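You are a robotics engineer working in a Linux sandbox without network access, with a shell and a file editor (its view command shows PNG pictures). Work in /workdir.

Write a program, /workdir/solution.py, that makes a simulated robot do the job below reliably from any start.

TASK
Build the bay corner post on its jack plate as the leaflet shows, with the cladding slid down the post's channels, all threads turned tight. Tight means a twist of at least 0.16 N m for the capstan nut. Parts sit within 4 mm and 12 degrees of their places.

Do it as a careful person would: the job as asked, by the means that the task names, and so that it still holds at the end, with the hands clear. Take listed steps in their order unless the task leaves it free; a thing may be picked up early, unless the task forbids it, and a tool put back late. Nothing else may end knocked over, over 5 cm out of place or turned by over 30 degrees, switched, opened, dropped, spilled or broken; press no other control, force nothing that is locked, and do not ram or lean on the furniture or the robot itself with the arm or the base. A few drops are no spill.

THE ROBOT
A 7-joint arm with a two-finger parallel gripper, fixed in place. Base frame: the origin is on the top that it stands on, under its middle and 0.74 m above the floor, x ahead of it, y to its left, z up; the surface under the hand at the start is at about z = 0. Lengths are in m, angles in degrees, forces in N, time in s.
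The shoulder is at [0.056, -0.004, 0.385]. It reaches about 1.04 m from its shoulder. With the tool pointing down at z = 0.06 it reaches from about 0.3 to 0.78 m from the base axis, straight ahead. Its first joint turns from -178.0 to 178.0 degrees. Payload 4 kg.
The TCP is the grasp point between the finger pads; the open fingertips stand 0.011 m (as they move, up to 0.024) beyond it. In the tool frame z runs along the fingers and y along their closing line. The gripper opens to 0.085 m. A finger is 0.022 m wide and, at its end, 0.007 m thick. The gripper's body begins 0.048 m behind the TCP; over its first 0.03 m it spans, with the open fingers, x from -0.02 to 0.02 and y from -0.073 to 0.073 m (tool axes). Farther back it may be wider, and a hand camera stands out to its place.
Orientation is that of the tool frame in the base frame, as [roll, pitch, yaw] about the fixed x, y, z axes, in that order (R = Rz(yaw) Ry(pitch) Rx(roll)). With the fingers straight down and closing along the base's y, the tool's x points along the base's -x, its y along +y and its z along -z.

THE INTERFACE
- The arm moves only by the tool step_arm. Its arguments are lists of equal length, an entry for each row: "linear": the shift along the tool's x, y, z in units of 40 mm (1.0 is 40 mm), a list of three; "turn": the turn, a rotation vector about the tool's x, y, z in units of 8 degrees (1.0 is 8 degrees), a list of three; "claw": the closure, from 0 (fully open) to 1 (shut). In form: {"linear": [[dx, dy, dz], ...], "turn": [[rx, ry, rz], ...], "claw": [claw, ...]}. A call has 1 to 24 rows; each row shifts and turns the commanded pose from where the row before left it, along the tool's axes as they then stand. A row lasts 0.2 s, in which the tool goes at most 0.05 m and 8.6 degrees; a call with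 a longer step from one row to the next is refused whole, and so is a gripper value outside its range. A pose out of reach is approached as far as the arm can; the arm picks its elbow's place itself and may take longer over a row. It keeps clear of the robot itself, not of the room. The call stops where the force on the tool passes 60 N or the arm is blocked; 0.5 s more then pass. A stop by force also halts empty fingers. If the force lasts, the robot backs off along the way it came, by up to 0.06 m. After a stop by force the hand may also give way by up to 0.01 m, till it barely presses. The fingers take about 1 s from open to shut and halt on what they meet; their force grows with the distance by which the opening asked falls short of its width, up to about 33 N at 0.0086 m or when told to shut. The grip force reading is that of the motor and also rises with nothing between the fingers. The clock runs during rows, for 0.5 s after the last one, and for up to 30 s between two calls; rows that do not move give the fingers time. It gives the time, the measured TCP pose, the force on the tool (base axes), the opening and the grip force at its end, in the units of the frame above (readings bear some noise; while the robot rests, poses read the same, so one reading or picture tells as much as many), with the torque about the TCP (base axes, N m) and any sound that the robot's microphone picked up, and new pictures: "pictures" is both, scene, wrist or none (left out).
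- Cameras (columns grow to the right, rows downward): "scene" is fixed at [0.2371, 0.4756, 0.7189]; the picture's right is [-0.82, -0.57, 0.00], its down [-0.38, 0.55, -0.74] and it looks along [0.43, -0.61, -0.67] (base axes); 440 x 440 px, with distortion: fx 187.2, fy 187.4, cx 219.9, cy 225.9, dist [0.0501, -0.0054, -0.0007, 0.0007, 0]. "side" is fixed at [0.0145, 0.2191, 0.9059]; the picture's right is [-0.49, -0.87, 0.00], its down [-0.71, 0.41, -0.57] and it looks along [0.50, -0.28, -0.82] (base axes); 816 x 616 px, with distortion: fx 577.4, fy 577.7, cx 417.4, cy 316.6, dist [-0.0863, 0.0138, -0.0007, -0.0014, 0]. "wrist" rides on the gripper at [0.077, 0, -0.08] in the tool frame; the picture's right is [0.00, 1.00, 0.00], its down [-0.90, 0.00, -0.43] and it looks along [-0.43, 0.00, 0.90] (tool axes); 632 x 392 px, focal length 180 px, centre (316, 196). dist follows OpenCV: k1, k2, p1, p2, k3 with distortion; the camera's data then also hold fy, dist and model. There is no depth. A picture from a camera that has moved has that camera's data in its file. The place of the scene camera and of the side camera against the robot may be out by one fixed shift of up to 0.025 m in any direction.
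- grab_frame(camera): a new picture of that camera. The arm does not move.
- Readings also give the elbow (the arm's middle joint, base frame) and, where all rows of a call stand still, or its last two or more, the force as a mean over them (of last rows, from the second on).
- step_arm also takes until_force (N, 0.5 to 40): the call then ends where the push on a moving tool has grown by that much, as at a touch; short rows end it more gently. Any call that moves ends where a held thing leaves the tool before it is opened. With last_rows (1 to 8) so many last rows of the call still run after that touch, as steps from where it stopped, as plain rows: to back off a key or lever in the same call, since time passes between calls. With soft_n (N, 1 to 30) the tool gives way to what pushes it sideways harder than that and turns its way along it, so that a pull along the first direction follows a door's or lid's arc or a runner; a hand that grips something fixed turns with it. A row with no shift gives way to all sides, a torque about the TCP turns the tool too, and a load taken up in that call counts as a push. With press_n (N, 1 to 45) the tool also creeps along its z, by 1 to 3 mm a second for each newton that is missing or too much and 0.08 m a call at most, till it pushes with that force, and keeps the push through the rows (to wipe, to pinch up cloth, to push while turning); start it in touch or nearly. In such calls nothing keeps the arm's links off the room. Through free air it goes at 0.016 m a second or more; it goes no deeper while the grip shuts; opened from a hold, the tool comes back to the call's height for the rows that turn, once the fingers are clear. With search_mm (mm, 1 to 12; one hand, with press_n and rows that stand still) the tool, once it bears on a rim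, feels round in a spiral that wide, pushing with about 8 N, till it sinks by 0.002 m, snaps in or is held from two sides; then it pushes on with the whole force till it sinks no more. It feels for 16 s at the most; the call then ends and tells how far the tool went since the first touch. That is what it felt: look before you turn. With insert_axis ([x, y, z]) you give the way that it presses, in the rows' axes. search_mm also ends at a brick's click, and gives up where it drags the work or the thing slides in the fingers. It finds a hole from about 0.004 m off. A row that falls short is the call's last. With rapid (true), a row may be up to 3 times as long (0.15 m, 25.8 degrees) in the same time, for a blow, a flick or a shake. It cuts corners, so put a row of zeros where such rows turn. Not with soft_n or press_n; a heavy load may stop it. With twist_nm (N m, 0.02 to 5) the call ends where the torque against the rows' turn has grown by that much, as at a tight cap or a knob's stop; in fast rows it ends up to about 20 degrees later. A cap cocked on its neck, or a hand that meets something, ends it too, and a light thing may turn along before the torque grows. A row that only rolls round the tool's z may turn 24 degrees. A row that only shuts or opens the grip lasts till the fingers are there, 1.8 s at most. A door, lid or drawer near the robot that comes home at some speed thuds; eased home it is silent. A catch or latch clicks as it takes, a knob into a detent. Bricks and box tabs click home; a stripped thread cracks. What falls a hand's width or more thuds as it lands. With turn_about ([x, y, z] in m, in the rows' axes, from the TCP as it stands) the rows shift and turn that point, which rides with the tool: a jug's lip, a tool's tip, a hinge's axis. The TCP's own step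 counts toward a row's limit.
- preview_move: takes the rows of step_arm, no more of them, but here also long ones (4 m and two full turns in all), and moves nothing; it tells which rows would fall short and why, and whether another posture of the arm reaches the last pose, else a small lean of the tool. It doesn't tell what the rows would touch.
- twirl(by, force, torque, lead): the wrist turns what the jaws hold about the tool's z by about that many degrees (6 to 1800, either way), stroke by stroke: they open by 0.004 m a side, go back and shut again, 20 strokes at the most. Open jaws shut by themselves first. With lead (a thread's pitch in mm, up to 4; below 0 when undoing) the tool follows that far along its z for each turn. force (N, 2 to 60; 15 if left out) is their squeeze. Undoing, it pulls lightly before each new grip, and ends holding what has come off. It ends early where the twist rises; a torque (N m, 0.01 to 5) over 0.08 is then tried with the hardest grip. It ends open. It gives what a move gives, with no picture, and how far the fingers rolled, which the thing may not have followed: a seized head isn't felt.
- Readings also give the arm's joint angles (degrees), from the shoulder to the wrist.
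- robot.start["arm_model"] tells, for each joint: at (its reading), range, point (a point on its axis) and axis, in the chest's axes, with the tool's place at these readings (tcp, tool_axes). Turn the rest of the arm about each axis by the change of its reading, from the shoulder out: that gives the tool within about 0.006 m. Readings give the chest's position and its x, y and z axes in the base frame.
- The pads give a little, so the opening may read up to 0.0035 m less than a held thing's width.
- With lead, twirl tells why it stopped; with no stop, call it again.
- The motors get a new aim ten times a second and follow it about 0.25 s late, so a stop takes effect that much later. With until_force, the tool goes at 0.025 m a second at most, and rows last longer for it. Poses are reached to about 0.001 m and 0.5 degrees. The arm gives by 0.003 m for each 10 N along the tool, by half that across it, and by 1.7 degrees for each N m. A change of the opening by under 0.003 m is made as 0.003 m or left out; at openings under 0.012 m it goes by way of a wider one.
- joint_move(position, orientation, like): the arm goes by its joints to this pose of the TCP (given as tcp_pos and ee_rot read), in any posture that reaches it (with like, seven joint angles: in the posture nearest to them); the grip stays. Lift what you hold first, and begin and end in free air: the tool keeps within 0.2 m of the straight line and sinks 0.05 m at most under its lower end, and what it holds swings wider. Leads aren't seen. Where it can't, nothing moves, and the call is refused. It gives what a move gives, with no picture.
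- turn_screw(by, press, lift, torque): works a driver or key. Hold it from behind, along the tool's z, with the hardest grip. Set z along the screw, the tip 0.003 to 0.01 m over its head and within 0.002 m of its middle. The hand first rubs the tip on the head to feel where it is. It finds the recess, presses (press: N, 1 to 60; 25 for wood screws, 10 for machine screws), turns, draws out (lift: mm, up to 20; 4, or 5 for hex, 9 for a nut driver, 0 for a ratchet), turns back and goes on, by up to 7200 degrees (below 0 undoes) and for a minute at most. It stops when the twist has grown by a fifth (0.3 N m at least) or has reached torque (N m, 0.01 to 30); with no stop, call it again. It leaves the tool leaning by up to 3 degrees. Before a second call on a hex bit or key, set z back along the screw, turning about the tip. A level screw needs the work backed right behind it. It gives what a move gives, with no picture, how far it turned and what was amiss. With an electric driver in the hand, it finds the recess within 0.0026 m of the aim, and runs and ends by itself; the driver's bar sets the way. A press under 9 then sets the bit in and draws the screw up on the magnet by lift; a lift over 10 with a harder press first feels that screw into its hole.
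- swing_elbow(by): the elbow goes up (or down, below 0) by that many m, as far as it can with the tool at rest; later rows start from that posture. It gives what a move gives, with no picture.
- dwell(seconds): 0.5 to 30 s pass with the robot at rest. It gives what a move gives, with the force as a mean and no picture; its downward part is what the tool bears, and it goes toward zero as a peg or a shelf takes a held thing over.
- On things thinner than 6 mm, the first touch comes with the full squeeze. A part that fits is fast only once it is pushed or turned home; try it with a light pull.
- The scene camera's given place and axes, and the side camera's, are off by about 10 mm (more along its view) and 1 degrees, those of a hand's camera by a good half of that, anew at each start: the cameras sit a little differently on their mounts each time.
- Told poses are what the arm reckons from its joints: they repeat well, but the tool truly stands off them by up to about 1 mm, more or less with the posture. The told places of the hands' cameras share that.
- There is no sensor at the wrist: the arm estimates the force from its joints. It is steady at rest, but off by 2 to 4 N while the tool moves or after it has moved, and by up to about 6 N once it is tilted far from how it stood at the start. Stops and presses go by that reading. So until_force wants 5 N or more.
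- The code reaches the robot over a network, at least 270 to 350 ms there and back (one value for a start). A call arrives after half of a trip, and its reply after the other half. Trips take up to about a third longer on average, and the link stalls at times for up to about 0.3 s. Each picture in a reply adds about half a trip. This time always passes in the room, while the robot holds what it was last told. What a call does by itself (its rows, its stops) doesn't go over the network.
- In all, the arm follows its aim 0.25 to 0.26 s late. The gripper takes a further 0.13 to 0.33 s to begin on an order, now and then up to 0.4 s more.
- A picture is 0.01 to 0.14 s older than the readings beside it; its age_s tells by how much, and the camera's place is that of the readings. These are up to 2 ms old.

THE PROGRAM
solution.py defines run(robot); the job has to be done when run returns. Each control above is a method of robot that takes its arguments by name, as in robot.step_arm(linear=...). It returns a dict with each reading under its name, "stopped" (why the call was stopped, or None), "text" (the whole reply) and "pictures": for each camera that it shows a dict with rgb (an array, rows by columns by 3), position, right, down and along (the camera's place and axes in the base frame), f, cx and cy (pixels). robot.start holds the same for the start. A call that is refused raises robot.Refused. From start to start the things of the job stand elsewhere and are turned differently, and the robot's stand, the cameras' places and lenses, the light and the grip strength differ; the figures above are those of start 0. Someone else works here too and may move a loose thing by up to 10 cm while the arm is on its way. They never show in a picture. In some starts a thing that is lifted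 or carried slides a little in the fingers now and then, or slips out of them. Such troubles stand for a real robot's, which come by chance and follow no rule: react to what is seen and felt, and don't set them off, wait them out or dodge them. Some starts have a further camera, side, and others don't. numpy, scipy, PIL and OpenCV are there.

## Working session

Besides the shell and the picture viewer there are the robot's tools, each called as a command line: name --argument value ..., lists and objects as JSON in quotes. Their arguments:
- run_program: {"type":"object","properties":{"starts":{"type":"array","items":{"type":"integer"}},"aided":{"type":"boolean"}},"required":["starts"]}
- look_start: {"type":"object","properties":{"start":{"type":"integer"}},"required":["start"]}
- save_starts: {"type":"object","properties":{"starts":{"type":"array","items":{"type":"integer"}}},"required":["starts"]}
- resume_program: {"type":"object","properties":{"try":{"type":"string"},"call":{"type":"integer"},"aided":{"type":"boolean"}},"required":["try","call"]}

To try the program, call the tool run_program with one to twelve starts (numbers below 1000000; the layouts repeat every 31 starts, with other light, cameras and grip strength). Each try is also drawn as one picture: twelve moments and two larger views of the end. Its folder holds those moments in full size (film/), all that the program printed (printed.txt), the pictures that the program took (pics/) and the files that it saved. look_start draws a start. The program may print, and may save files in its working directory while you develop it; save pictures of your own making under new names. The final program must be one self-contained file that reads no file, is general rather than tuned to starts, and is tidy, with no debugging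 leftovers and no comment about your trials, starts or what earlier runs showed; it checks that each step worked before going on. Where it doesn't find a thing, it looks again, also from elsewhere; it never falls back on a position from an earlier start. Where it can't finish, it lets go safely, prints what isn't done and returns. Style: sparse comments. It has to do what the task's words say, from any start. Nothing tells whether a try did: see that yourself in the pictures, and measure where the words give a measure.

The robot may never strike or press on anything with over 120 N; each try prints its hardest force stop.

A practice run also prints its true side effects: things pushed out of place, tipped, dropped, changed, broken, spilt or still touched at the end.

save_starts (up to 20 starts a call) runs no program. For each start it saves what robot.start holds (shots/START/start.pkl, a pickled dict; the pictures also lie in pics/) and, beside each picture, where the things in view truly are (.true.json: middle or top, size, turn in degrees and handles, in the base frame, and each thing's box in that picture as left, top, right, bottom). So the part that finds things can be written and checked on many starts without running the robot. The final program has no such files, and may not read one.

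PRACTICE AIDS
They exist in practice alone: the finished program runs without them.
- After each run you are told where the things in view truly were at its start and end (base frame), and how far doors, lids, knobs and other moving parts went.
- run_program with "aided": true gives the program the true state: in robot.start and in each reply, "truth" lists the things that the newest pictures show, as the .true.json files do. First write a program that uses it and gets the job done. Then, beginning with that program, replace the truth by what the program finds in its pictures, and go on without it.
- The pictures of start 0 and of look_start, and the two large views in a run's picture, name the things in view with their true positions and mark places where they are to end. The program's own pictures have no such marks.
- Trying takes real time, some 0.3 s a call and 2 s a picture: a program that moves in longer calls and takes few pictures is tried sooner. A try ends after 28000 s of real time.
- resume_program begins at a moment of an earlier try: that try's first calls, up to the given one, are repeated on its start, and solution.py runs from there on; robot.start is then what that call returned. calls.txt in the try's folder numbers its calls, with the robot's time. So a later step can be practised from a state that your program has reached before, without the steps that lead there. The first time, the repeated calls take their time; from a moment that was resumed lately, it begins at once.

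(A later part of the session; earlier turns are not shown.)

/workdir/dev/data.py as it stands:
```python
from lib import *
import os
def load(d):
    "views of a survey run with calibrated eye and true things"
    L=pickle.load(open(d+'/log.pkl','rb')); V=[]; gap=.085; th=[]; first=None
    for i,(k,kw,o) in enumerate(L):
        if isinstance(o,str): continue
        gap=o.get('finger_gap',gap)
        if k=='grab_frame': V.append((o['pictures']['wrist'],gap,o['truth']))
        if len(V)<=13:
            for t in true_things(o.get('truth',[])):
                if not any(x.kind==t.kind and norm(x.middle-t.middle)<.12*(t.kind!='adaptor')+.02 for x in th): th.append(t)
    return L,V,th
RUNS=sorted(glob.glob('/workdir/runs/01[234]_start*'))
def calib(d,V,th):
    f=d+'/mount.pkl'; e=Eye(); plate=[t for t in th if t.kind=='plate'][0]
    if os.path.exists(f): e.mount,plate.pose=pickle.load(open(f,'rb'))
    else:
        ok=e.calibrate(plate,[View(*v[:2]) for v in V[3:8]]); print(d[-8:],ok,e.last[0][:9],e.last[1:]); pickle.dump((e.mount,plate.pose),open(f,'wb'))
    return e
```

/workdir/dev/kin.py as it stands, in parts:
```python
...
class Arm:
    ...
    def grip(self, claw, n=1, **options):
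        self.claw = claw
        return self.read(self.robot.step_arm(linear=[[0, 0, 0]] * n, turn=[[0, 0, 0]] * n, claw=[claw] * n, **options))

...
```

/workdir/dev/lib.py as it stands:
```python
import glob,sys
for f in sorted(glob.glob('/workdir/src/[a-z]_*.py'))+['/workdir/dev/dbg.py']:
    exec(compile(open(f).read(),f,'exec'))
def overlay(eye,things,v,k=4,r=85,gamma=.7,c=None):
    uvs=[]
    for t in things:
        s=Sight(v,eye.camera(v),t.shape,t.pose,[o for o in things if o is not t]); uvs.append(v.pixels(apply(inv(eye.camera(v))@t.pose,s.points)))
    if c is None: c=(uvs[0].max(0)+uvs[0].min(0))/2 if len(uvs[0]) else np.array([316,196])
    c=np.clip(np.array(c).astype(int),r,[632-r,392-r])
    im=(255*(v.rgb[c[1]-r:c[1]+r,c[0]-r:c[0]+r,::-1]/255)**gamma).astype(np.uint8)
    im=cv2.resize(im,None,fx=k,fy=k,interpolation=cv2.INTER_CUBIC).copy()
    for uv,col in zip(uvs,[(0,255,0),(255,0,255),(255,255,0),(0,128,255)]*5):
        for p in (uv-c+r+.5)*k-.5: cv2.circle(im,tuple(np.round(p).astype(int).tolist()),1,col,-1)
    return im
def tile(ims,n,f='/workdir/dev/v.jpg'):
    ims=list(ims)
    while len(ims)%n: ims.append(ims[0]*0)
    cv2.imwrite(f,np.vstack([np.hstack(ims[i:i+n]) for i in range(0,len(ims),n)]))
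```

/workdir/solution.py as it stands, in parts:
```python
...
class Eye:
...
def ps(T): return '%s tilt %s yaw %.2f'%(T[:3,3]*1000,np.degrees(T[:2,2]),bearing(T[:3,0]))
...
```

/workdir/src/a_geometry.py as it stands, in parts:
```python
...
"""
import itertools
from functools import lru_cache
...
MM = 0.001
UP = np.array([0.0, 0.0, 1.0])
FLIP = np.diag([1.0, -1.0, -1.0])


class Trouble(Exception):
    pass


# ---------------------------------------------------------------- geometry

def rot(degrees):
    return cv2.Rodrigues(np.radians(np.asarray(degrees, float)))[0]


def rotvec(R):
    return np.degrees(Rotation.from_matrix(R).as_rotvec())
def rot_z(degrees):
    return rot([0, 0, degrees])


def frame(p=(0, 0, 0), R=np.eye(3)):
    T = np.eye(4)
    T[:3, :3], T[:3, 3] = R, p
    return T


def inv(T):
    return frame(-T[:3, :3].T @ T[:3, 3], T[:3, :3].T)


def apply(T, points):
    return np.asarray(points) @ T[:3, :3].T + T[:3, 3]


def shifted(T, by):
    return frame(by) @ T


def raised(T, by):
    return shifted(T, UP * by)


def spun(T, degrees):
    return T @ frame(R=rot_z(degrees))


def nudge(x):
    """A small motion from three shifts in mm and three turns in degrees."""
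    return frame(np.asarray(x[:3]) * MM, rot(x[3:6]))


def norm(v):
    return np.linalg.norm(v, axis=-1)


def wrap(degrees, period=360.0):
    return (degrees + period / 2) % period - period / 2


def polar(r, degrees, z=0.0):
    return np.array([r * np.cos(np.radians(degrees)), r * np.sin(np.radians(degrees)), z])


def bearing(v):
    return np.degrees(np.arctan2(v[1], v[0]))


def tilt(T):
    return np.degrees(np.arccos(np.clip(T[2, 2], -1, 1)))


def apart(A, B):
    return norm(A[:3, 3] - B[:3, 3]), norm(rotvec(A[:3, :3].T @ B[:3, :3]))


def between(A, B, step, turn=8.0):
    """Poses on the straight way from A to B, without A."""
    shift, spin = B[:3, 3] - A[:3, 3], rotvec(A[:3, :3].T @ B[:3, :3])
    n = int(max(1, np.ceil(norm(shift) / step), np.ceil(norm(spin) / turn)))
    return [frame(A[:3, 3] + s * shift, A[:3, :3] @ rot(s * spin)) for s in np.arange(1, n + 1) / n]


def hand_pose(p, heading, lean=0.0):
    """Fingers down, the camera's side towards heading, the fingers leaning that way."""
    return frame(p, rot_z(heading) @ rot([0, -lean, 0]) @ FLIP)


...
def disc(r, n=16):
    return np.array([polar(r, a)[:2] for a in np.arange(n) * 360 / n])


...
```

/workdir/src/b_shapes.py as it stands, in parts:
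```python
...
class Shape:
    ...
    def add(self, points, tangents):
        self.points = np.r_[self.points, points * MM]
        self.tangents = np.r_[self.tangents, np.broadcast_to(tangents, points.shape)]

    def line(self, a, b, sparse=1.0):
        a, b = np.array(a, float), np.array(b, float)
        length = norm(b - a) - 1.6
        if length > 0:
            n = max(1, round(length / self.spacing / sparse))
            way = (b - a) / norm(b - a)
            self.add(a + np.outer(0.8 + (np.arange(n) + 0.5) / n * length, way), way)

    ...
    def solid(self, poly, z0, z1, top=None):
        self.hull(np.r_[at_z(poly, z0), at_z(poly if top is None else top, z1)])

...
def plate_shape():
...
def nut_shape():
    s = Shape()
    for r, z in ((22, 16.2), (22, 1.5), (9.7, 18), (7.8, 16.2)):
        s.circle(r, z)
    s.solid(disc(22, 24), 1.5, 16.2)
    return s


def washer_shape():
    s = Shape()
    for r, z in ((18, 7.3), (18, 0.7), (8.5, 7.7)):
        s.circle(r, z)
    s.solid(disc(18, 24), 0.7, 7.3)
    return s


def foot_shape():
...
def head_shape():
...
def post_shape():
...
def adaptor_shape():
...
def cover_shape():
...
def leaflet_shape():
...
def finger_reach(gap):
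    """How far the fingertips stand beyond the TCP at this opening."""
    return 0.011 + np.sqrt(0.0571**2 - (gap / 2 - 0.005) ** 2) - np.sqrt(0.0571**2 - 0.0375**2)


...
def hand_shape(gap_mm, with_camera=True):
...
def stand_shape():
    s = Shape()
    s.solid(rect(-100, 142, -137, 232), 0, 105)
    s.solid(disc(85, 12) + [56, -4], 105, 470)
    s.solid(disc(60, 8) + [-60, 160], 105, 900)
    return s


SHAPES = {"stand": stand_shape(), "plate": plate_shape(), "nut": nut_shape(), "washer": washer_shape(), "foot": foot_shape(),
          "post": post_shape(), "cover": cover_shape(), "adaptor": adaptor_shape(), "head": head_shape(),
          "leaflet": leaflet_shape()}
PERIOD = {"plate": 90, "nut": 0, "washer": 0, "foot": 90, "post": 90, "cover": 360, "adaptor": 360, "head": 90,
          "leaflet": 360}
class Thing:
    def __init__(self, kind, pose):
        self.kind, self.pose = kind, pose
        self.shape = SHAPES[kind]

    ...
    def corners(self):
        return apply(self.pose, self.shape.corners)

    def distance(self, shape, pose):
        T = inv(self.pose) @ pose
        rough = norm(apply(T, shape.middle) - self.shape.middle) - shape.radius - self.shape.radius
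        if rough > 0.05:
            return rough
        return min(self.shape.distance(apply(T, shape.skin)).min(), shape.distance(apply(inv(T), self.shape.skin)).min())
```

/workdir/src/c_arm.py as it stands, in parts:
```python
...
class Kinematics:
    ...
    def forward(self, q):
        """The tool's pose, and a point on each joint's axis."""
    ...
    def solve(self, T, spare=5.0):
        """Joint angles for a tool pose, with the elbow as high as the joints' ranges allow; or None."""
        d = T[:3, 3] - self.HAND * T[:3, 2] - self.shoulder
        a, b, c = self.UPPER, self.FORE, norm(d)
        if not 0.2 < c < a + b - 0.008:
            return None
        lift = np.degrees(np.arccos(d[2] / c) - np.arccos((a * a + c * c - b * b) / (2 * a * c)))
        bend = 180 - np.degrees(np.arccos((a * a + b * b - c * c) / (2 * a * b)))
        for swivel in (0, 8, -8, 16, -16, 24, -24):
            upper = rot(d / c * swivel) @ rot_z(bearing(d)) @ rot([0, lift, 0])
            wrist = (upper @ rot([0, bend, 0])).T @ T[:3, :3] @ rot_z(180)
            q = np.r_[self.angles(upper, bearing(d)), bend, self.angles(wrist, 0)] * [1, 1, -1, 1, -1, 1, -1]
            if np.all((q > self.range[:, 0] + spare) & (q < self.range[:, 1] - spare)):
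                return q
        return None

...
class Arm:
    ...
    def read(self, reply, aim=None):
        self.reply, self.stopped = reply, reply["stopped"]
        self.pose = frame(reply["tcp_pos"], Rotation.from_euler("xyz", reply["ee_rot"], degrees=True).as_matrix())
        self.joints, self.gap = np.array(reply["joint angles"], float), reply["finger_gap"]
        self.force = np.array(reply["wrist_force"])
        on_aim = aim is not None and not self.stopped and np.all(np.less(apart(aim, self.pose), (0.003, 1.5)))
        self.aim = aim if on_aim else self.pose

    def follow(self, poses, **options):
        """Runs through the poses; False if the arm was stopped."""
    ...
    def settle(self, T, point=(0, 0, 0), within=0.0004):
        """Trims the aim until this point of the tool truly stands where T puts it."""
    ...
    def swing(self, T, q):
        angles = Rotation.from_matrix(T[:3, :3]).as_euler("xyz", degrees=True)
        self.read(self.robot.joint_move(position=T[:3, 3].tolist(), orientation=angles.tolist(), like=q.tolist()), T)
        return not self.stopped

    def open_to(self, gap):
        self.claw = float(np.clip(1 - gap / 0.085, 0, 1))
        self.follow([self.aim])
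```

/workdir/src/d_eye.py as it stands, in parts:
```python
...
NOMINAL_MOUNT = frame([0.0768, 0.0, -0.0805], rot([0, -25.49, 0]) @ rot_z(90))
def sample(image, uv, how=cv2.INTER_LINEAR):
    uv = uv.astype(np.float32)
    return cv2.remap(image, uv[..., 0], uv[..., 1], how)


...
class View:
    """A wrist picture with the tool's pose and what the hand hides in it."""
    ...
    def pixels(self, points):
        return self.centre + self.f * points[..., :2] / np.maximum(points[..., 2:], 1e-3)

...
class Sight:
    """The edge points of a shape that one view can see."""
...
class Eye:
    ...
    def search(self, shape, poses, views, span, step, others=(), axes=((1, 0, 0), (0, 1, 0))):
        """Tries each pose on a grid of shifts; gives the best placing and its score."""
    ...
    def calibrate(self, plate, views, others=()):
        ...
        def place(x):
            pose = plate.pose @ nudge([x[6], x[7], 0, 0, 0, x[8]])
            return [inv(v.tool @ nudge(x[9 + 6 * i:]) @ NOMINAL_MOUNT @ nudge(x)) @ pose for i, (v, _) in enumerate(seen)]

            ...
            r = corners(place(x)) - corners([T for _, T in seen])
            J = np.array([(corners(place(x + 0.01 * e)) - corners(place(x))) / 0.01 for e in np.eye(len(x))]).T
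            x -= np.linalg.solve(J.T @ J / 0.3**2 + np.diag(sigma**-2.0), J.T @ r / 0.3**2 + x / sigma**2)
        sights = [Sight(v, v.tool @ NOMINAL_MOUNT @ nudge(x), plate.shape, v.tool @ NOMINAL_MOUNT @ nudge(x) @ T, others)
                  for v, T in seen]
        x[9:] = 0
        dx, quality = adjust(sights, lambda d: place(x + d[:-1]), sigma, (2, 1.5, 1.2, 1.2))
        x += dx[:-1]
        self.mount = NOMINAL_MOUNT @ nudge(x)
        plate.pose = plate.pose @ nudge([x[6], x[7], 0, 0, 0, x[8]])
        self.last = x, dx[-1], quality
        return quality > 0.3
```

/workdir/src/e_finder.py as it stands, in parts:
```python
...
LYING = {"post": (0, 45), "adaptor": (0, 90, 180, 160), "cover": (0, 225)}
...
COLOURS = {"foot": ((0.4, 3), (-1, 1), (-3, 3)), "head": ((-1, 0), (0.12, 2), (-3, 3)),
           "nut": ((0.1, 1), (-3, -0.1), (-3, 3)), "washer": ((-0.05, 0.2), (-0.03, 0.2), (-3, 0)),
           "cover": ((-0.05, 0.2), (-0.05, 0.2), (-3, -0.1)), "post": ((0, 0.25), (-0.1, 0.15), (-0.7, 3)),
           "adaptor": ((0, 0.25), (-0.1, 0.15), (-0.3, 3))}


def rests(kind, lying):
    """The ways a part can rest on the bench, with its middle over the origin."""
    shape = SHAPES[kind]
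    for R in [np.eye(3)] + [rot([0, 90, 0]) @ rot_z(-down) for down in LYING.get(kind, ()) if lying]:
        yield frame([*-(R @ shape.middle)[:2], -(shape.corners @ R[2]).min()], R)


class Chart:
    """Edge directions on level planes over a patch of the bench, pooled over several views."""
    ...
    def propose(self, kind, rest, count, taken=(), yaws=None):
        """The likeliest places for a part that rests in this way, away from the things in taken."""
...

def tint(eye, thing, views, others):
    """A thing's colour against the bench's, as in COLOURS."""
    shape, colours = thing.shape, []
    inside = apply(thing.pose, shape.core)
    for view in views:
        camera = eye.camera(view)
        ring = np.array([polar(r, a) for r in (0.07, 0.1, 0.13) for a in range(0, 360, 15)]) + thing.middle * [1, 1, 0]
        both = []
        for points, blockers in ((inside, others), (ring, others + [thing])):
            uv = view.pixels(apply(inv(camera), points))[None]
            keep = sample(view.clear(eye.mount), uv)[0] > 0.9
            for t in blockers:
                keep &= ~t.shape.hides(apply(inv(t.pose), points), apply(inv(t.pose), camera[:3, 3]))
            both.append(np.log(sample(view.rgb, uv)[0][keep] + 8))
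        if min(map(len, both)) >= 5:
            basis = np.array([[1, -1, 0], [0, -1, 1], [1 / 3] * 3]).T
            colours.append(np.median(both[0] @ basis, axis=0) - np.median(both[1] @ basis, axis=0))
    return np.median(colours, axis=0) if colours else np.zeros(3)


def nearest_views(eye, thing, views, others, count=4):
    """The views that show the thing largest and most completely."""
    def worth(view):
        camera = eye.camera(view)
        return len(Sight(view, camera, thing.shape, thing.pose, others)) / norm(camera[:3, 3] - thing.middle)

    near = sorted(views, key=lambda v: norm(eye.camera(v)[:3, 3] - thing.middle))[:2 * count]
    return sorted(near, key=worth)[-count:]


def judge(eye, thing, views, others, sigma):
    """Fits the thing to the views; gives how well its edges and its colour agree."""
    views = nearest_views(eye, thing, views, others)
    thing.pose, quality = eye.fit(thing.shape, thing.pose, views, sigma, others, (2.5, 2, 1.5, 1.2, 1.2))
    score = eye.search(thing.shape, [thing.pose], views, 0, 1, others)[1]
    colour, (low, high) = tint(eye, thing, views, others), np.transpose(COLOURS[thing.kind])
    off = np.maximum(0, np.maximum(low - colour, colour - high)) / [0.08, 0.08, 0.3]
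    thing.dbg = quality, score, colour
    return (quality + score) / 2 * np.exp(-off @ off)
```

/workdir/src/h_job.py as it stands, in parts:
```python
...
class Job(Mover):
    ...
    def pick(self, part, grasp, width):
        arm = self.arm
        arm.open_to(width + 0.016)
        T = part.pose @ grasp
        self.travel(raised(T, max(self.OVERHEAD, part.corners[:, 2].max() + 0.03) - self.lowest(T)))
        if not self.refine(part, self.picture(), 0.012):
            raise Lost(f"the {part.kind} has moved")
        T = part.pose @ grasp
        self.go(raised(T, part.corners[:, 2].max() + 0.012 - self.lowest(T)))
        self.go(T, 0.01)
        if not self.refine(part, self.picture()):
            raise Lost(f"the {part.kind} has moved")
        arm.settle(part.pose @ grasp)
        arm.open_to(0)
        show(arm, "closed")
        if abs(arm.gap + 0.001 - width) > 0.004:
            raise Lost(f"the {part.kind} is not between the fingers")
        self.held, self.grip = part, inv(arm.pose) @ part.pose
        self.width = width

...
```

```bash
cd /workdir/dev; grep -B8 BAD a.txt b.txt | grep -E "start|adaptor"; (python3 t19.py 0 1 > a.txt & python3 t19.py 1 1 > b.txt; wait); cat a.txt b.txt | grep -v -E "foot|head|nut|washer" | cut -c1-175 | sed 's/\[[^]]*\]//2g';  cat a.txt b.txt | grep -E "foot|head|nut|washer" | grep BAD
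```

```text
a.txt-2_start8 [ 23.64 243.89   0.  ] tilt [0. 0.] yaw -2.00
a.txt-  adaptor m0.59 p0.49 r0 d  1 q0.54 s0.65 [ 0.11 -0.    0.11] | m0.21 p0.44 r0 d 65 q0.21 s0.20 [0.11 0.07 0.35] 
a.txt:  adaptor m0.21 p0.44 r0 d 65 q0.21 s0.20 [0.11 0.07 0.35] | m0.21 p0.44 r0 d 65 q0.21 s0.20 [0.11 0.07 0.35] BAD
_start12 [-29.61 232.83   0.  ] tilt  yaw 2.00
  post    m0.67 p0.43 r0 d  1 q0.72 s0.62 [0.08 0.08 0.42] | m0.30 p0.37 r2 d475 q0.29 s0.31  
  cover   m0.68 p0.60 r0 d  0 q0.69 s0.67 [ 0.06  0.04 -0.52] | m0.29 p0.45 r1 d315 q0.29 s0.29  
  adaptor m0.73 p0.73 r3 d  1 q0.69 s0.78 [0.09 0.08 0.64] | m0.32 p0.49 r2 d105 q0.37 s0.26  | m0.68 p0.69 r4 d  1 q0.61 s0.74  
  adaptor m0.66 p0.73 r1 d  1 q0.62 s0.69 [0.08 0.07 0.53] | m0.37 p0.41 r3 d 20 q0.34 s0.39  | m0.59 p0.75 r4 d  3 q0.50 s0.68  
  99.6 s
_start14 [-105.02  236.12    0.  ] tilt  yaw 6.00
  post    m0.62 p0.58 r1 d  0 q0.65 s0.59 [0.08 0.07 0.58] | m0.10 p0.23 r0 d202 q0.15 s0.06  | m0.47 p0.57 r2 d  2 q0.44 s0.49  
  cover   m0.34 p0.36 r1 d  0 q0.37 s0.30 [ 0.06  0.08 -0.44] | m0.20 p0.48 r0 d181 q0.22 s0.24  
  adaptor m0.85 p0.79 r3 d  0 q0.85 s0.85 [0.06 0.05 0.52] | m0.18 p0.42 r2 d324 q0.16 s0.22  | m0.80 p0.74 r4 d  0 q0.84 s0.76  
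  adaptor m0.72 p0.58 r0 d  0 q0.75 s0.70 [0.09 0.07 0.59] | m0.36 p0.24 r3 d199 q0.51 s0.21  | m0.50 p0.42 r2 d 16 q0.58 s0.43  
  79.8 s
_start17 [-12.8  257.66   0.  ] tilt  yaw -4.00
  post    m0.47 p0.46 r1 d  1 q0.51 s0.43 [0.09 0.05 0.27] | m0.18 p0.36 r1 d225 q0.16 s0.21  | m0.43 p0.46 r2 d  3 q0.44 s0.42  
  cover   m0.66 p0.58 r0 d  0 q0.65 s0.68 [ 0.05  0.06 -0.52] | m0.19 p0.46 r0 d101 q0.18 s0.21  
  adaptor m0.78 p0.83 r3 d  0 q0.74 s0.81 [0.08 0.04 0.6 ] | m0.35 p0.47 r2 d147 q0.40 s0.30  | m0.78 p0.63 r4 d  0 q0.75 s0.80  
  adaptor m0.64 p0.69 r1 d  0 q0.53 s0.74 [0.1  0.05 0.59] | m0.35 p0.47 r2 d147 q0.40 s0.30  | m0.58 p0.67 r3 d  1 q0.46 s0.70  
  80.8 s
_start19 [ 58.19 227.     0.  ] tilt  yaw -12.00
  post    m0.69 p0.53 r0 d9000 q0.71 s0.67 [0.08 0.04 0.21] | m0.69 p0.53 r0 d9000 q0.71 s0.67  BAD
  cover   m0.57 p0.54 r0 d9000 q0.58 s0.56 [ 0.06  0.04 -0.67] | m0.57 p0.54 r0 d9000 q0.58 s0.56  BAD
  adaptor m0.77 p0.80 r3 d9000 q0.72 s0.82 [0.08 0.02 0.49] | m0.77 p0.80 r3 d9000 q0.72 s0.82  BAD
  adaptor m0.68 p0.46 r0 d9000 q0.71 s0.65 [0.11 0.02 0.46] | m0.68 p0.46 r0 d9000 q0.71 s0.65  BAD
  75.9 s
_start21 [ 36.61 262.96   0.  ] tilt  yaw -2.00
  post    m0.70 p0.54 r0 d  0 q0.75 s0.66 [ 0.07  0.01 -0.17] | m0.39 p0.34 r1 d221 q0.38 s0.40  
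  cover   m0.47 p0.43 r1 d  9 q0.48 s0.47 [ 0.06  0.09 -0.83] | m0.24 p0.47 r0 d655 q0.24 s0.28  | m0.38 p0.48 r2 d  7 q0.40 s0.37  BAD
  adaptor m0.76 p0.52 r0 d  0 q0.83 s0.69 [ 0.1  -0.01  0.03] | m0.37 p0.49 r0 d365 q0.40 s0.34  | m0.70 p0.78 r3 d  0 q0.69 s0.72  
  adaptor m0.70 p0.78 r3 d  0 q0.69 s0.72 [0.11 0.05 0.73] | m0.37 p0.49 r0 d365 q0.40 s0.34  | m0.65 p0.68 r4 d  1 q0.59 s0.71  
  77.4 s
_start13 [-34.47 255.62   0.  ] tilt  yaw -2.00
  post    m0.50 p0.48 r0 d  1 q0.50 s0.51 [ 0.07  0.03 -0.12] | m0.38 p0.29 r1 d339 q0.34 s0.42  
  cover   m0.51 p0.48 r1 d  0 q0.42 s0.61 [ 0.09  0.05 -0.41] | m0.20 p0.42 r0 d625 q0.26 s0.33  
  adaptor m0.63 p0.76 r3 d  1 q0.56 s0.69 [0.07 0.02 0.48] | m0.26 p0.40 r2 d164 q0.29 s0.24  | m0.61 p0.49 r0 d  1 q0.58 s0.65  
  adaptor m0.61 p0.49 r0 d  1 q0.58 s0.65 [0.1  0.01 0.33] | m0.43 p0.27 r3 d109 q0.38 s0.48  
  99.4 s
_start15 [ 15.  254.3   0. ] tilt  yaw 0.00
  post    m0.67 p0.54 r0 d  0 q0.68 s0.65 [ 0.07  0.03 -0.13] | m0.30 p0.34 r1 d151 q0.29 s0.31  
  cover   m0.55 p0.56 r1 d  2 q0.51 s0.58 [ 0.08  0.06 -0.55] | m0.24 p0.44 r0 d400 q0.21 s0.28  
  adaptor m0.74 p0.52 r0 d  0 q0.74 s0.74 [0.1  0.04 0.55] | m0.36 p0.46 r0 d148 q0.40 s0.31  | m0.74 p0.74 r3 d  1 q0.74 s0.74  
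  adaptor m0.74 p0.74 r3 d  1 q0.74 s0.74 [0.1  0.04 0.64] | m0.36 p0.46 r0 d148 q0.40 s0.31  | m0.64 p0.69 r4 d  1 q0.61 s0.66  
  79.6 s
_start18 [ 34.43 261.62   0.  ] tilt  yaw 2.00
  post    m0.59 p0.46 r0 d  0 q0.66 s0.51 [0.06 0.04 0.06] | m0.32 p0.27 r1 d215 q0.28 s0.36  
  cover   m0.48 p0.46 r1 d  1 q0.41 s0.54 [ 0.08  0.06 -0.75] | m0.18 p0.45 r0 d460 q0.18 s0.18  | m0.28 p0.46 r2 d 13 q0.28 s0.28  
  adaptor m0.63 p0.50 r0 d  0 q0.63 s0.62 [0.11 0.05 0.34] | m0.42 p0.32 r3 d211 q0.40 s0.44  | m0.18 p0.21 r1 d 16 q0.17 s0.18  
  adaptor m0.42 p0.32 r3 d211 q0.40 s0.44 [-0.01 -0.   -0.01] | m0.42 p0.32 r3 d211 q0.40 s0.44  BAD
  83.0 s
_start20 [-87.35 225.15   0.  ] tilt  yaw 4.00
  post    m0.60 p0.47 r0 d  0 q0.62 s0.58 [ 0.08  0.02 -0.22] | m0.30 p0.30 r1 d401 q0.23 s0.37  
  cover   m0.46 p0.52 r1 d  0 q0.46 s0.47 [ 0.06  0.07 -0.12] | m0.22 p0.54 r0 d179 q0.21 s0.24  
  adaptor m0.71 p0.74 r1 d  0 q0.66 s0.75 [0.08 0.06 0.57] | m0.33 p0.49 r2 d190 q0.37 s0.29  | m0.68 p0.78 r4 d  1 q0.60 s0.75  
  adaptor m0.56 p0.49 r0 d  4 q0.61 s0.51 [ 0.08  0.   -0.02] | m0.43 p0.30 r3 d443 q0.48 s0.39  
  76.3 s
_start29 [ -2.57 256.9    0.  ] tilt  yaw 2.00
  post    m0.71 p0.47 r0 d  1 q0.74 s0.68 [ 0.06  0.03 -0.12] | m0.30 p0.34 r1 d307 q0.28 s0.32  
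  cover   m0.54 p0.41 r1 d  1 q0.53 s0.55 [ 0.07  0.07 -0.25] | m0.26 p0.41 r0 d197 q0.27 s0.28  
  adaptor m0.83 p0.55 r0 d  0 q0.86 s0.80 [0.08 0.04 0.39] | m0.29 p0.47 r2 d242 q0.40 s0.27  | m0.76 p0.70 r1 d  1 q0.73 s0.79  
  adaptor m0.76 p0.70 r1 d  1 q0.73 s0.79 [0.1  0.03 0.61] | m0.29 p0.47 r2 d242 q0.40 s0.27  | m0.71 p0.75 r3 d  1 q0.67 s0.75  
  74.5 s
  foot    m0.69 p0.71 r0 d9000 q0.61 s0.78 [ 0.9  -0.09 -0.11] | m0.69 p0.71 r0 d9000 q0.61 s0.78 [ 0.9  -0.09 -0.11] BAD
  head    m0.69 p0.67 r0 d9000 q0.61 s0.77 [-0.2   0.28 -0.03] | m0.69 p0.67 r0 d9000 q0.61 s0.77 [-0.2   0.28 -0.03] BAD
  nut     m0.73 p0.75 r0 d9000 q0.63 s0.83 [ 0.27 -0.52  0.06] | m0.73 p0.75 r0 d9000 q0.63 s0.83 [ 0.27 -0.52  0.06] BAD
  washer  m0.70 p0.62 r0 d9000 q0.64 s0.76 [ 0.03  0.1  -0.36] | m0.70 p0.62 r0 d9000 q0.64 s0.76 [ 0.03  0.1  -0.36] BAD
```

```bash
cd /workdir/dev; cat > t20.py <<'E'
from t19 import *
d='/workdir/runs/012_start8'
L,V,th=load(d); e=calib(d,V,th); plate=[t for t in th if t.kind=='plate'][0]
for t in th: print(t.kind,ps(inv(plate.pose)@t.pose))
for i,v in enumerate(V): print(i,[np.round(t['centre'][:2],3).tolist() for t in v[2] if 'adaptor' in t['name']])
for d in RUNS:
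    L,V,th=load(d); e=Eye(); views=[View(*v[:2]) for v in V[:3]]
    P=max((next(Chart(e,[v],frame([.45,.05,0]),.36,.46).propose('plate',next(rests('plate',False)),1)) for v in views),key=lambda p:p[0])
    plate=Thing('plate',P[1]); R=[]
    for q in range(0,360,90):
        c=Chart(e,views,spun(plate.pose,q)@frame([0,.33,0]),.42,.2,.005); S=SHAPES['leaflet']
        sc,p=next(c.propose('leaflet',next(rests('leaflet',False)),1,[plate],range(-20,21,2)))
        s=[e.search(S,[p],[v],.04,.004)  for v in views]; p2=max(s,key=lambda s:s[1])[0]
        R.append((np.mean(sorted(x[1] for x in s)[1:]),sc,apply(inv(spun(plate.pose,q)),p2[:3,3])[:2]*1000))
    R.sort(key=lambda r:-r[0]); print(d[-8:],'%.2f %.2f %s'%R[0],'|','%.2f %.2f'%R[1][:2],max(r[1] for r in R[1:]).round(2))
E
python3 t20.py
```

```text
washer [325.55  79.07   0.  ] tilt [0. 0.] yaw 121.12
foot [148.08  70.91   0.  ] tilt [0. 0.] yaw -130.88
post [-122.44  -67.56    0.  ] tilt [0. 0.] yaw 60.12
adaptor [113.03 166.19   0.  ] tilt [0. 0.] yaw 34.12
adaptor [232.37  73.81   0.  ] tilt [0. 0.] yaw -54.88
cover [-322.76  -98.17    0.  ] tilt [0. 0.] yaw -81.88
head [475.53  44.04   0.  ] tilt [0. 0.] yaw -79.88
nut [  84.85 -115.9     0.  ] tilt [0. 0.] yaw -0.88
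plate [0. 0. 0.] tilt [0. 0.] yaw 0.00
leaflet [ 24.14 241.49   0.  ] tilt [0. 0.] yaw -1.88
0 [[0.569, -0.058], [0.394, -0.04]]
1 [[0.569, -0.058], [0.394, -0.04]]
2 [[0.569, -0.058], [0.394, -0.04]]
3 [[0.569, -0.058], [0.394, -0.04]]
4 [[0.569, -0.058], [0.394, -0.04]]
5 [[0.569, -0.058], [0.394, -0.04]]
6 [[0.569, -0.058], [0.394, -0.04]]
7 [[0.569, -0.058], [0.394, -0.04]]
8 [[0.569, -0.058], [0.394, -0.04]]
9 [[0.569, -0.058], [0.394, -0.04]]
10 [[0.569, -0.058], [0.394, -0.04]]
11 [[0.569, -0.058], [0.394, -0.04]]
12 [[0.569, -0.058], [0.394, -0.04]]
2_start0 0.69 0.66 [-96.2  235.73] | 0.35 0.16 0.29
2_start1 0.77 0.40 [ 73.9  246.56] | 0.25 0.36 0.36
_start10 0.67 0.56 [ 55.54 245.73] | 0.36 0.12 0.35
_start11 0.73 0.55 [ 42.26 221.2 ] | 0.23 0.30 0.36
2_start2 0.77 0.70 [  0.54 215.73] | 0.34 0.15 0.29
2_start3 0.83 0.76 [-13.63 218.56] | 0.52 0.24 0.3
2_start4 0.68 0.62 [-36.51 236.33] | 0.22 0.35 0.35
2_start5 0.81 0.71 [ 51.51 210.67] | 0.33 0.16 0.3
2_start6 0.78 0.59 [-10.98 222.9 ] | 0.29 0.37 0.37
2_start7 0.73 0.58 [-36.18 212.04] | 0.51 0.34 0.34
2_start8 0.77 0.59 [ 18.15 240.73] | 0.29 0.36 0.36
2_start9 0.74 0.52 [-23.8  230.07] | 0.26 0.29 0.37
_start12 0.81 0.46 [-23.63 228.56] | 0.37 0.20 0.36
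_start13 0.85 0.65 [-30.54 252.04] | 0.25 0.39 0.39
_start14 0.74 0.71 [-109.4   236.61] | 0.25 0.30 0.3
_start15 0.75 0.77 [ 20.  253.5] | 0.49 0.29 0.29
_start17 0.75 0.53 [-16.73 248.74] | 0.29 0.26 0.36
_start18 0.81 0.72 [ 47.37 263.56] | 0.51 0.27 0.31
_start19 0.64 0.46 [ 58.24 224.97] | 0.48 0.34 0.38
_start20 0.81 0.64 [-84.78 220.91] | 0.53 0.28 0.29
_start21 0.79 0.59 [ 33.8  250.73] | 0.57 0.35 0.35
_start22 0.67 0.29 [ 20.37 258.56] | 0.51 0.36 0.36
_start28 0.78 0.31 [-32.27 248.74] | 0.50 0.20 0.37
_start29 0.65 0.58 [  1.85 251.39] | 0.30 0.12 0.34
```

```bash
cd /workdir/dev; cat > t21.py <<'E'
from lib import *
import json
lay=pickle.load(open('lay.pkl','rb')); print(type(lay),len(lay)); k=list(lay)[0] if isinstance(lay,dict) else 0; print(k,str(lay[k])[:600])
zs=set()
for f in glob.glob('/workdir/shots/*/pics/*.true.json'):
    j=json.load(open(f)); j=j if isinstance(j,list) else j.get('things',j)
    for t in j:
        if t['name']=='jack plate': zs.add(tuple(t['foot_top_z']))
print(zs); print(len(glob.glob('/workdir/shots/*')))
s=pickle.load(open('/workdir/shots/0/start.pkl','rb')); print(s['arm_model']['range'])
E
python3 t21.py; cat t8.py; grep -h -E "grip|base|refine|placed" ../runs/011_start25/printed.txt | cut -c1-110 | head -50
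```

```text
<class 'dict'> 31
0 [('washer', array([[ 0.05, -1.  ,  0.  ,  0.58],
       [ 1.  ,  0.05,  0.  , -0.14],
       [ 0.  ,  0.  ,  1.  ,  0.  ],
       [ 0.  ,  0.  ,  0.  ,  1.  ]])), ('foot', array([[ 0.86,  0.52,  0.  ,  0.39],
       [-0.52,  0.86,  0.  ,  0.07],
       [ 0.  ,  0.  ,  1.  ,  0.  ],
       [ 0.  ,  0.  ,  0.  ,  1.  ]])), ('post', array([[-0.64, -0.77,  0.  ,  0.42],
       [ 0.77, -0.64,  0.  ,  0.18],
       [ 0.  ,  0.  ,  1.  ,  0.  ],
       [ 0.  ,  0.  ,  0.  ,  1.  ]])), ('adaptor', array([[ 0.6 , -0.8 ,  0.  ,  0.56],
       [ 0.8 ,  0.6 ,  0.  ,  0.03],
       [ 0.  ,  0.  ,  1.  ,  0
{(0.0, 0.059)}
40
[[-175.0, 175.0], [-126.0, 126.0], [-175.0, 175.0], [2.0, 145.0], [-175.0, 175.0], [-117.0, 117.0], [-175.0, 175.0]]
from lib import *
import json
LAY={}
for s in range(40):
    for f in glob.glob(f'../shots/{s}/pics/*.true.json'):
        d=LAY.setdefault(s%31,[])
        for t in true_things(json.load(open(f))['things']):
            if not any(o.kind==t.kind and norm(o.middle-t.middle)<.02 for o in d): d.append(t)
pickle.dump({s:[(t.kind,t.pose) for t in d] for s,d in LAY.items()},open('lay.pkl','wb'))
for s in sorted(LAY):
    d=LAY[s]; P=[t for t in d if t.kind=='plate']
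    if not P: print(s,'no plate',[t.kind for t in d]); continue
    P=P[0].pose
    print(s,len(d),'base(%.2f,%.2f)'%tuple(inv(P)[:2,3]),' '.join('%s(%.2f,%.2f|%.2f)'%(t.kind[:3],*apply(inv(P),t.middle)[:2],norm(t.middle[:2]-[.056,0])) for t in sorted(d,key=lambda t:t.kind)))
```

```bash
cd /workdir; python3 - <<'E'
p='/workdir/src/c_arm.py'; s=open(p).read()
s=s.replace('''            if np.all((q > self.range[:, 0] + spare) & (q < self.range[:, 1] - spare)):
                return q
''','''            limb = np.linspace(upper[:, 2] * a, d, 8) + self.shoulder
            if (np.all((q > self.range[:, 0] + spare) & (q < self.range[:, 1] - spare))
                    and norm(limb[:, :2] - MAST).min() > 0.135):
                return q
''')
open(p,'w').write(s)
p='/workdir/src/b_shapes.py'; s=open(p).read()
s=s.replace("s.solid(disc(60, 8) + [-60, 160], 105, 900)","s.solid(disc(60, 8) + MAST / MM, 105, 900)")
s=s.replace('''SHAPES = {"stand": stand_shape(), "plate": plate_shape(), "nut": nut_shape(), "washer": washer_shape(), "foot": foot_shape(),
          "post": post_shape(), "cover": cover_shape(), "adaptor": adaptor_shape(), "head": head_shape(),
          "leaflet": leaflet_shape()}''','''SHAPES = {"stand": stand_shape(), "leaflet": leaflet_shape(), "plate": plate_shape(), "nut": nut_shape(),
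          "washer": washer_shape(), "foot": foot_shape(), "post": post_shape(), "cover": cover_shape(),
          "adaptor": adaptor_shape(), "head": head_shape()}''')
s=s.replace("def __init__(self, kind, pose):","def __init__(self, kind, pose=None):")
s=s.replace('''        return min(self.shape.distance(apply(T, shape.skin)).min(), shape.distance(apply(inv(T), self.shape.skin)).min())
''','''        return min(self.shape.distance(apply(T, shape.skin)).min(),
                   shape.distance(apply(inv(T), self.shape.skin)).min())

    def hides(self, points, eye):
        return self.shape.hides(apply(inv(self.pose), points), apply(inv(self.pose), eye))
''')
open(p,'w').write(s)
p='/workdir/src/a_geometry.py'; s=open(p).read()
s=s.replace("FLIP = np.diag([1.0, -1.0, -1.0])\n","FLIP = np.diag([1.0, -1.0, -1.0])\nMAST = np.array([-0.06, 0.16])\n")
s=s.replace('''class Trouble(Exception):
    pass
''','''class Trouble(Exception):
    pass


class Lost(Trouble):
    """A part is not where it was thought to be."""

    def __init__(self, part, why):
        super().__init__(f"the {part.kind} {why}")
        self.part = part
''')
s=s.replace('''def nudge(x):''','''def swung(T, point, degrees):
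    """T turned about a point by a rotation vector."""
    return frame(point, rot(degrees)) @ frame(-np.asarray(point)) @ T


def nudge(x):''')
open(p,'w').write(s)
p='/workdir/src/d_eye.py'; s=open(p).read()
s=s.replace("        self.last = x, dx[-1], quality\n","")
s=s.replace('''        self.mount = NOMINAL_MOUNT @ nudge(x)
        plate.pose = plate.pose @ nudge([x[6], x[7], 0, 0, 0, x[8]])
        return quality > 0.3''','''        if quality > 0.45:
            self.mount = NOMINAL_MOUNT @ nudge(x)
            plate.pose = plate.pose @ nudge([x[6], x[7], 0, 0, 0, x[8]])
        return quality > 0.45''')
open(p,'w').write(s)
p='/workdir/src/e_finder.py'; s=open(p).read()
s=s[:s.index("def tint(")]
s=s.replace('''"post": ((0, 0.25), (-0.1, 0.15), (-0.7, 3)),
           "adaptor": ((0, 0.25), (-0.1, 0.15), (-0.3, 3))}''','''"post": ((0.04, 0.25), (-0.1, 0.15), (-0.7, 3)),
           "adaptor": ((0.05, 0.25), (-0.1, 0.15), (-0.3, 3))}
FLAT, ASKEW = [3, 3, 0.3, 0.05, 0.05, 4], [4, 4, 4, 5, 5, 5]''')
s=s.replace("def rests(kind, lying):","def rests(kind, lying=False):")
s=s.rstrip()+'''


def tint(eye, thing, views, others):
    """A thing's colour against the bench's, as in COLOURS."""
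    basis = np.array([[1, -1, 0], [0, -1, 1], [1 / 3] * 3]).T
    ring = np.array([polar(r, a) for r in (0.07, 0.1, 0.13) for a in range(0, 360, 15)]) + thing.middle * [1, 1, 0]

    def colours(view, points, blockers):
        camera = eye.camera(view)
        uv = view.pixels(apply(inv(camera), points))[None]
        keep = sample(view.clear(eye.mount), uv)[0] > 0.9
        for blocker in blockers:
            keep &= ~blocker.hides(points, camera[:3, 3])
        return np.log(sample(view.rgb, uv)[0][keep] + 8) @ basis

    pairs = [(colours(v, apply(thing.pose, thing.shape.core), others), colours(v, ring, others + [thing])) for v in views]
    tints = [np.median(own, axis=0) - np.median(bench, axis=0) for own, bench in pairs if min(len(own), len(bench)) >= 5]
    return np.median(tints, axis=0) if tints else np.zeros(3)


def best_views(eye, thing, views, others, count=4):
    """The views that show the thing largest and most completely."""
    def distance(view):
        return norm(eye.camera(view)[:3, 3] - thing.middle)

    def worth(view):
        return len(Sight(view, eye.camera(view), thing.shape, thing.pose, others)) / distance(view)

    return sorted(sorted(views, key=distance)[:2 * count], key=worth)[-count:]


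def judge(eye, kind, pose, views, others, sigma=FLAT, reaches=(2.5, 2, 1.5, 1.2, 1.2)):
    """Fits a part to the views. Gives how well its edges and its colour agree, up to 1, and the pose."""
    thing = Thing(kind, pose)
    views = best_views(eye, thing, views, others)
    thing.pose, quality = eye.fit(thing.shape, pose, views, sigma, others, reaches)
    score = eye.search(thing.shape, [thing.pose], views, 0, 1, others)[1]
    colour, (low, high) = tint(eye, thing, views, others), np.transpose(COLOURS[kind])
    off = np.maximum(0, np.maximum(low - colour, colour - high)) / [0.08, 0.08, 0.3]
    return (quality + score) / 2 * np.exp(-off @ off), thing.pose


def ranked(pairs):
    return sorted(pairs, key=lambda pair: -pair[0])
'''
open(p,'w').write(s)
E
cat > src/f_mover.py <<'E'


# ---------------------------------------------------------------- moving among things

class Mover:
    OVERHEAD = 0.14

    def __init__(self, robot):
        self.robot, self.arm, self.eye = robot, Arm(robot), Eye()
        self.kin = self.arm.kin
        self.fixed, self.loose, self.built = [Thing("stand", frame())], [], []
        self.bench, self.overhead = None, 0.34
        self.held, self.grip, self.width = None, None, 0.0

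    def others(self, *skip):
        return [t for t in self.fixed + self.loose + self.built if t is not self.held and t not in skip]

    def bodies(self, T, gap=None):
        hand = hand_shape(round((self.arm.gap if gap is None else gap) / MM))
        return [(hand, T)] + ([(self.held.shape, T @ self.grip)] if self.held else [])

    def lowest(self, T):
        return min(apply(pose, shape.corners)[:, 2].min() for shape, pose in self.bodies(T))

    def room(self, T, gap=None, skip=(), q=None):
        """How far the hand, its load and the forearm stay from everything else."""
        things, bodies = self.others(*skip), self.bodies(T, gap)
        room = min(t.distance(*body) for t in things for body in bodies)
        if q is not None:
            elbow, wrist = self.kin.forward(q)[1][[3, 5]]
            limb = np.r_[np.linspace(elbow, wrist, 8), np.linspace(wrist, apply(T, [0, 0, -0.22]), 3)]
            room = min([room, limb[:, 2].min() - 0.075, self.from_walls(limb) - 0.075]
                       + [t.shape.distance(apply(inv(t.pose), limb)).min() - 0.075 for t in things[1:]])
        return min(room, self.from_walls(apply(T, bodies[0][0].corners)))

    def from_walls(self, points):
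        if self.bench is None:
            return np.inf
        x, y, _ = apply(inv(self.bench), points).T
        return min(x.min() + 0.63, 0.44 - y.max())

    def ladder(self, T, height):
        """Poses from T upwards till the lowest point has this height, drawn in to stay in reach; or None."""
        rise = max(0.0, height - self.lowest(T))
        out = T[:3, 3] - self.kin.HAND * T[:3, 2] - self.kin.shoulder
        inward = polar(0.01 if norm(out) < 0.45 else -0.01, bearing(out))
        poses, steps = [T], 0
        for h in np.linspace(0, rise, 1 + int(np.ceil(rise / 0.02 - 0.05)))[1:]:
            while self.kin.solve(shifted(T, UP * h + inward * steps)) is None:
                steps += 1
                if steps > 150 * h:
                    return None
            poses.append(shifted(T, UP * h + inward * steps))
        return poses

    def sweep(self, q0, q1):
        return np.linspace(q0, q1, 2 + int(np.max(np.abs(q1 - q0) * [3, 3, 2, 3, 1, 1.5, 0.6]) / 12))

    def route(self, T):
        """The way up, the joint angles to swing to, and the way down to T."""
        arm = self.arm
        for height in self.overhead + np.arange(0.005, 0.3, 0.03):
            up, down = self.ladder(arm.aim, height), self.ladder(T, height)
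            if up is None or down is None or self.kin.solve(down[-1]) is None:
                continue
            start = arm.joints if len(up) < 3 else self.kin.solve(up[-1])
            end = self.kin.solve(down[-1])
            path = ((self.kin.forward(q)[0], q) for q in self.sweep(start, end)[1:])
            if all(self.lowest(P) > self.overhead - 0.01 and self.room(P, q=q) > 0.015 for P, q in path):
                return up, end, down[::-1]
        raise Trouble("there is no free way for the arm")

    def travel(self, T):
        """Goes to T over everything that stands on the bench."""
        arm = self.arm
        up, end, down = self.route(T)
        self.go(*up[1:])
        hops = np.linspace(arm.joints, end, 2 + int(np.max(np.abs(end - arm.joints)[:4]) / 65))
        for before, q in zip(hops, hops[1:]):
            P = down[0] if np.allclose(q, end) else self.kin.forward(q)[0]
            try:
                arm.swing(P, q)
            except self.robot.Refused:
                self.go(*[self.kin.forward(k)[0] for k in self.sweep(before, q)[1:-1]], P)
            self.check_move()
        if apart(arm.pose, down[0])[0] > 0.01:
            raise Trouble("the arm did not get there")
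        self.go(*down[1:])

    def go(self, *poses, step=0.03):
        if poses:
            self.arm.follow([P for A, B in zip((self.arm.aim,) + poses, poses) for P in between(A, B, step)])
            self.check_move()

    def check_move(self, touch=False):
        arm, part = self.arm, self.held
        if part:
            part.pose = arm.pose @ self.grip
            if "left the tool" in (arm.stopped or "") or arm.gap < self.width - 0.006:
                self.held = None
                raise Lost(part, "slipped out of the fingers")
        if arm.stopped and not touch:
            raise Trouble("the arm was stopped: " + arm.stopped)

    def lower(self, T, force, step=0.006):
        """Goes straight to T unless it touches something on the way; False if it did."""
        self.arm.line(T, step, until_force=force)
        self.check_move(touch=True)
        return not self.arm.stopped

    def rise(self):
        self.go(*(self.ladder(self.arm.aim, self.overhead + 0.005) or [None, raised(self.arm.aim, 0.04)])[1:])

    def picture(self):
        return View(self.robot.grab_frame(camera="wrist")["pictures"]["wrist"], self.arm.gap)

    def look_at(self, point, heading, distance, aside=0.0, leans=(12, 0, 24, -12, 36, -24, 48, -36, 60)):
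        """A list with one view of the point, clear of the fingers; empty if the arm can't get one."""
        ray = rot([0, aside, 0]) @ [0, -0.2, 1]
        for lean, turn in itertools.product(leans, (0, 20, -20)):
            T = hand_pose([0, 0, 0], heading + turn, lean)
            T = shifted(T, point - apply(T @ NOMINAL_MOUNT, ray / norm(ray) * distance))
            T = raised(T, max(0.0, self.overhead + 0.005 - self.lowest(T)))
            q = self.kin.solve(T)
            if q is not None and abs(q[2]) < 15 and self.room(T, q=q) > 0.04:
                try:
                    self.route(T)
                except Trouble:
                    continue
                self.travel(T)
                return [self.picture()]
        return []
E
cat > src/g_survey.py <<'E'


# ---------------------------------------------------------------- surveying the bench

class Surveyor(Mover):
    SURE, LIKELY, FAINT = 0.5, 0.38, 0.22

    def survey(self, parts):
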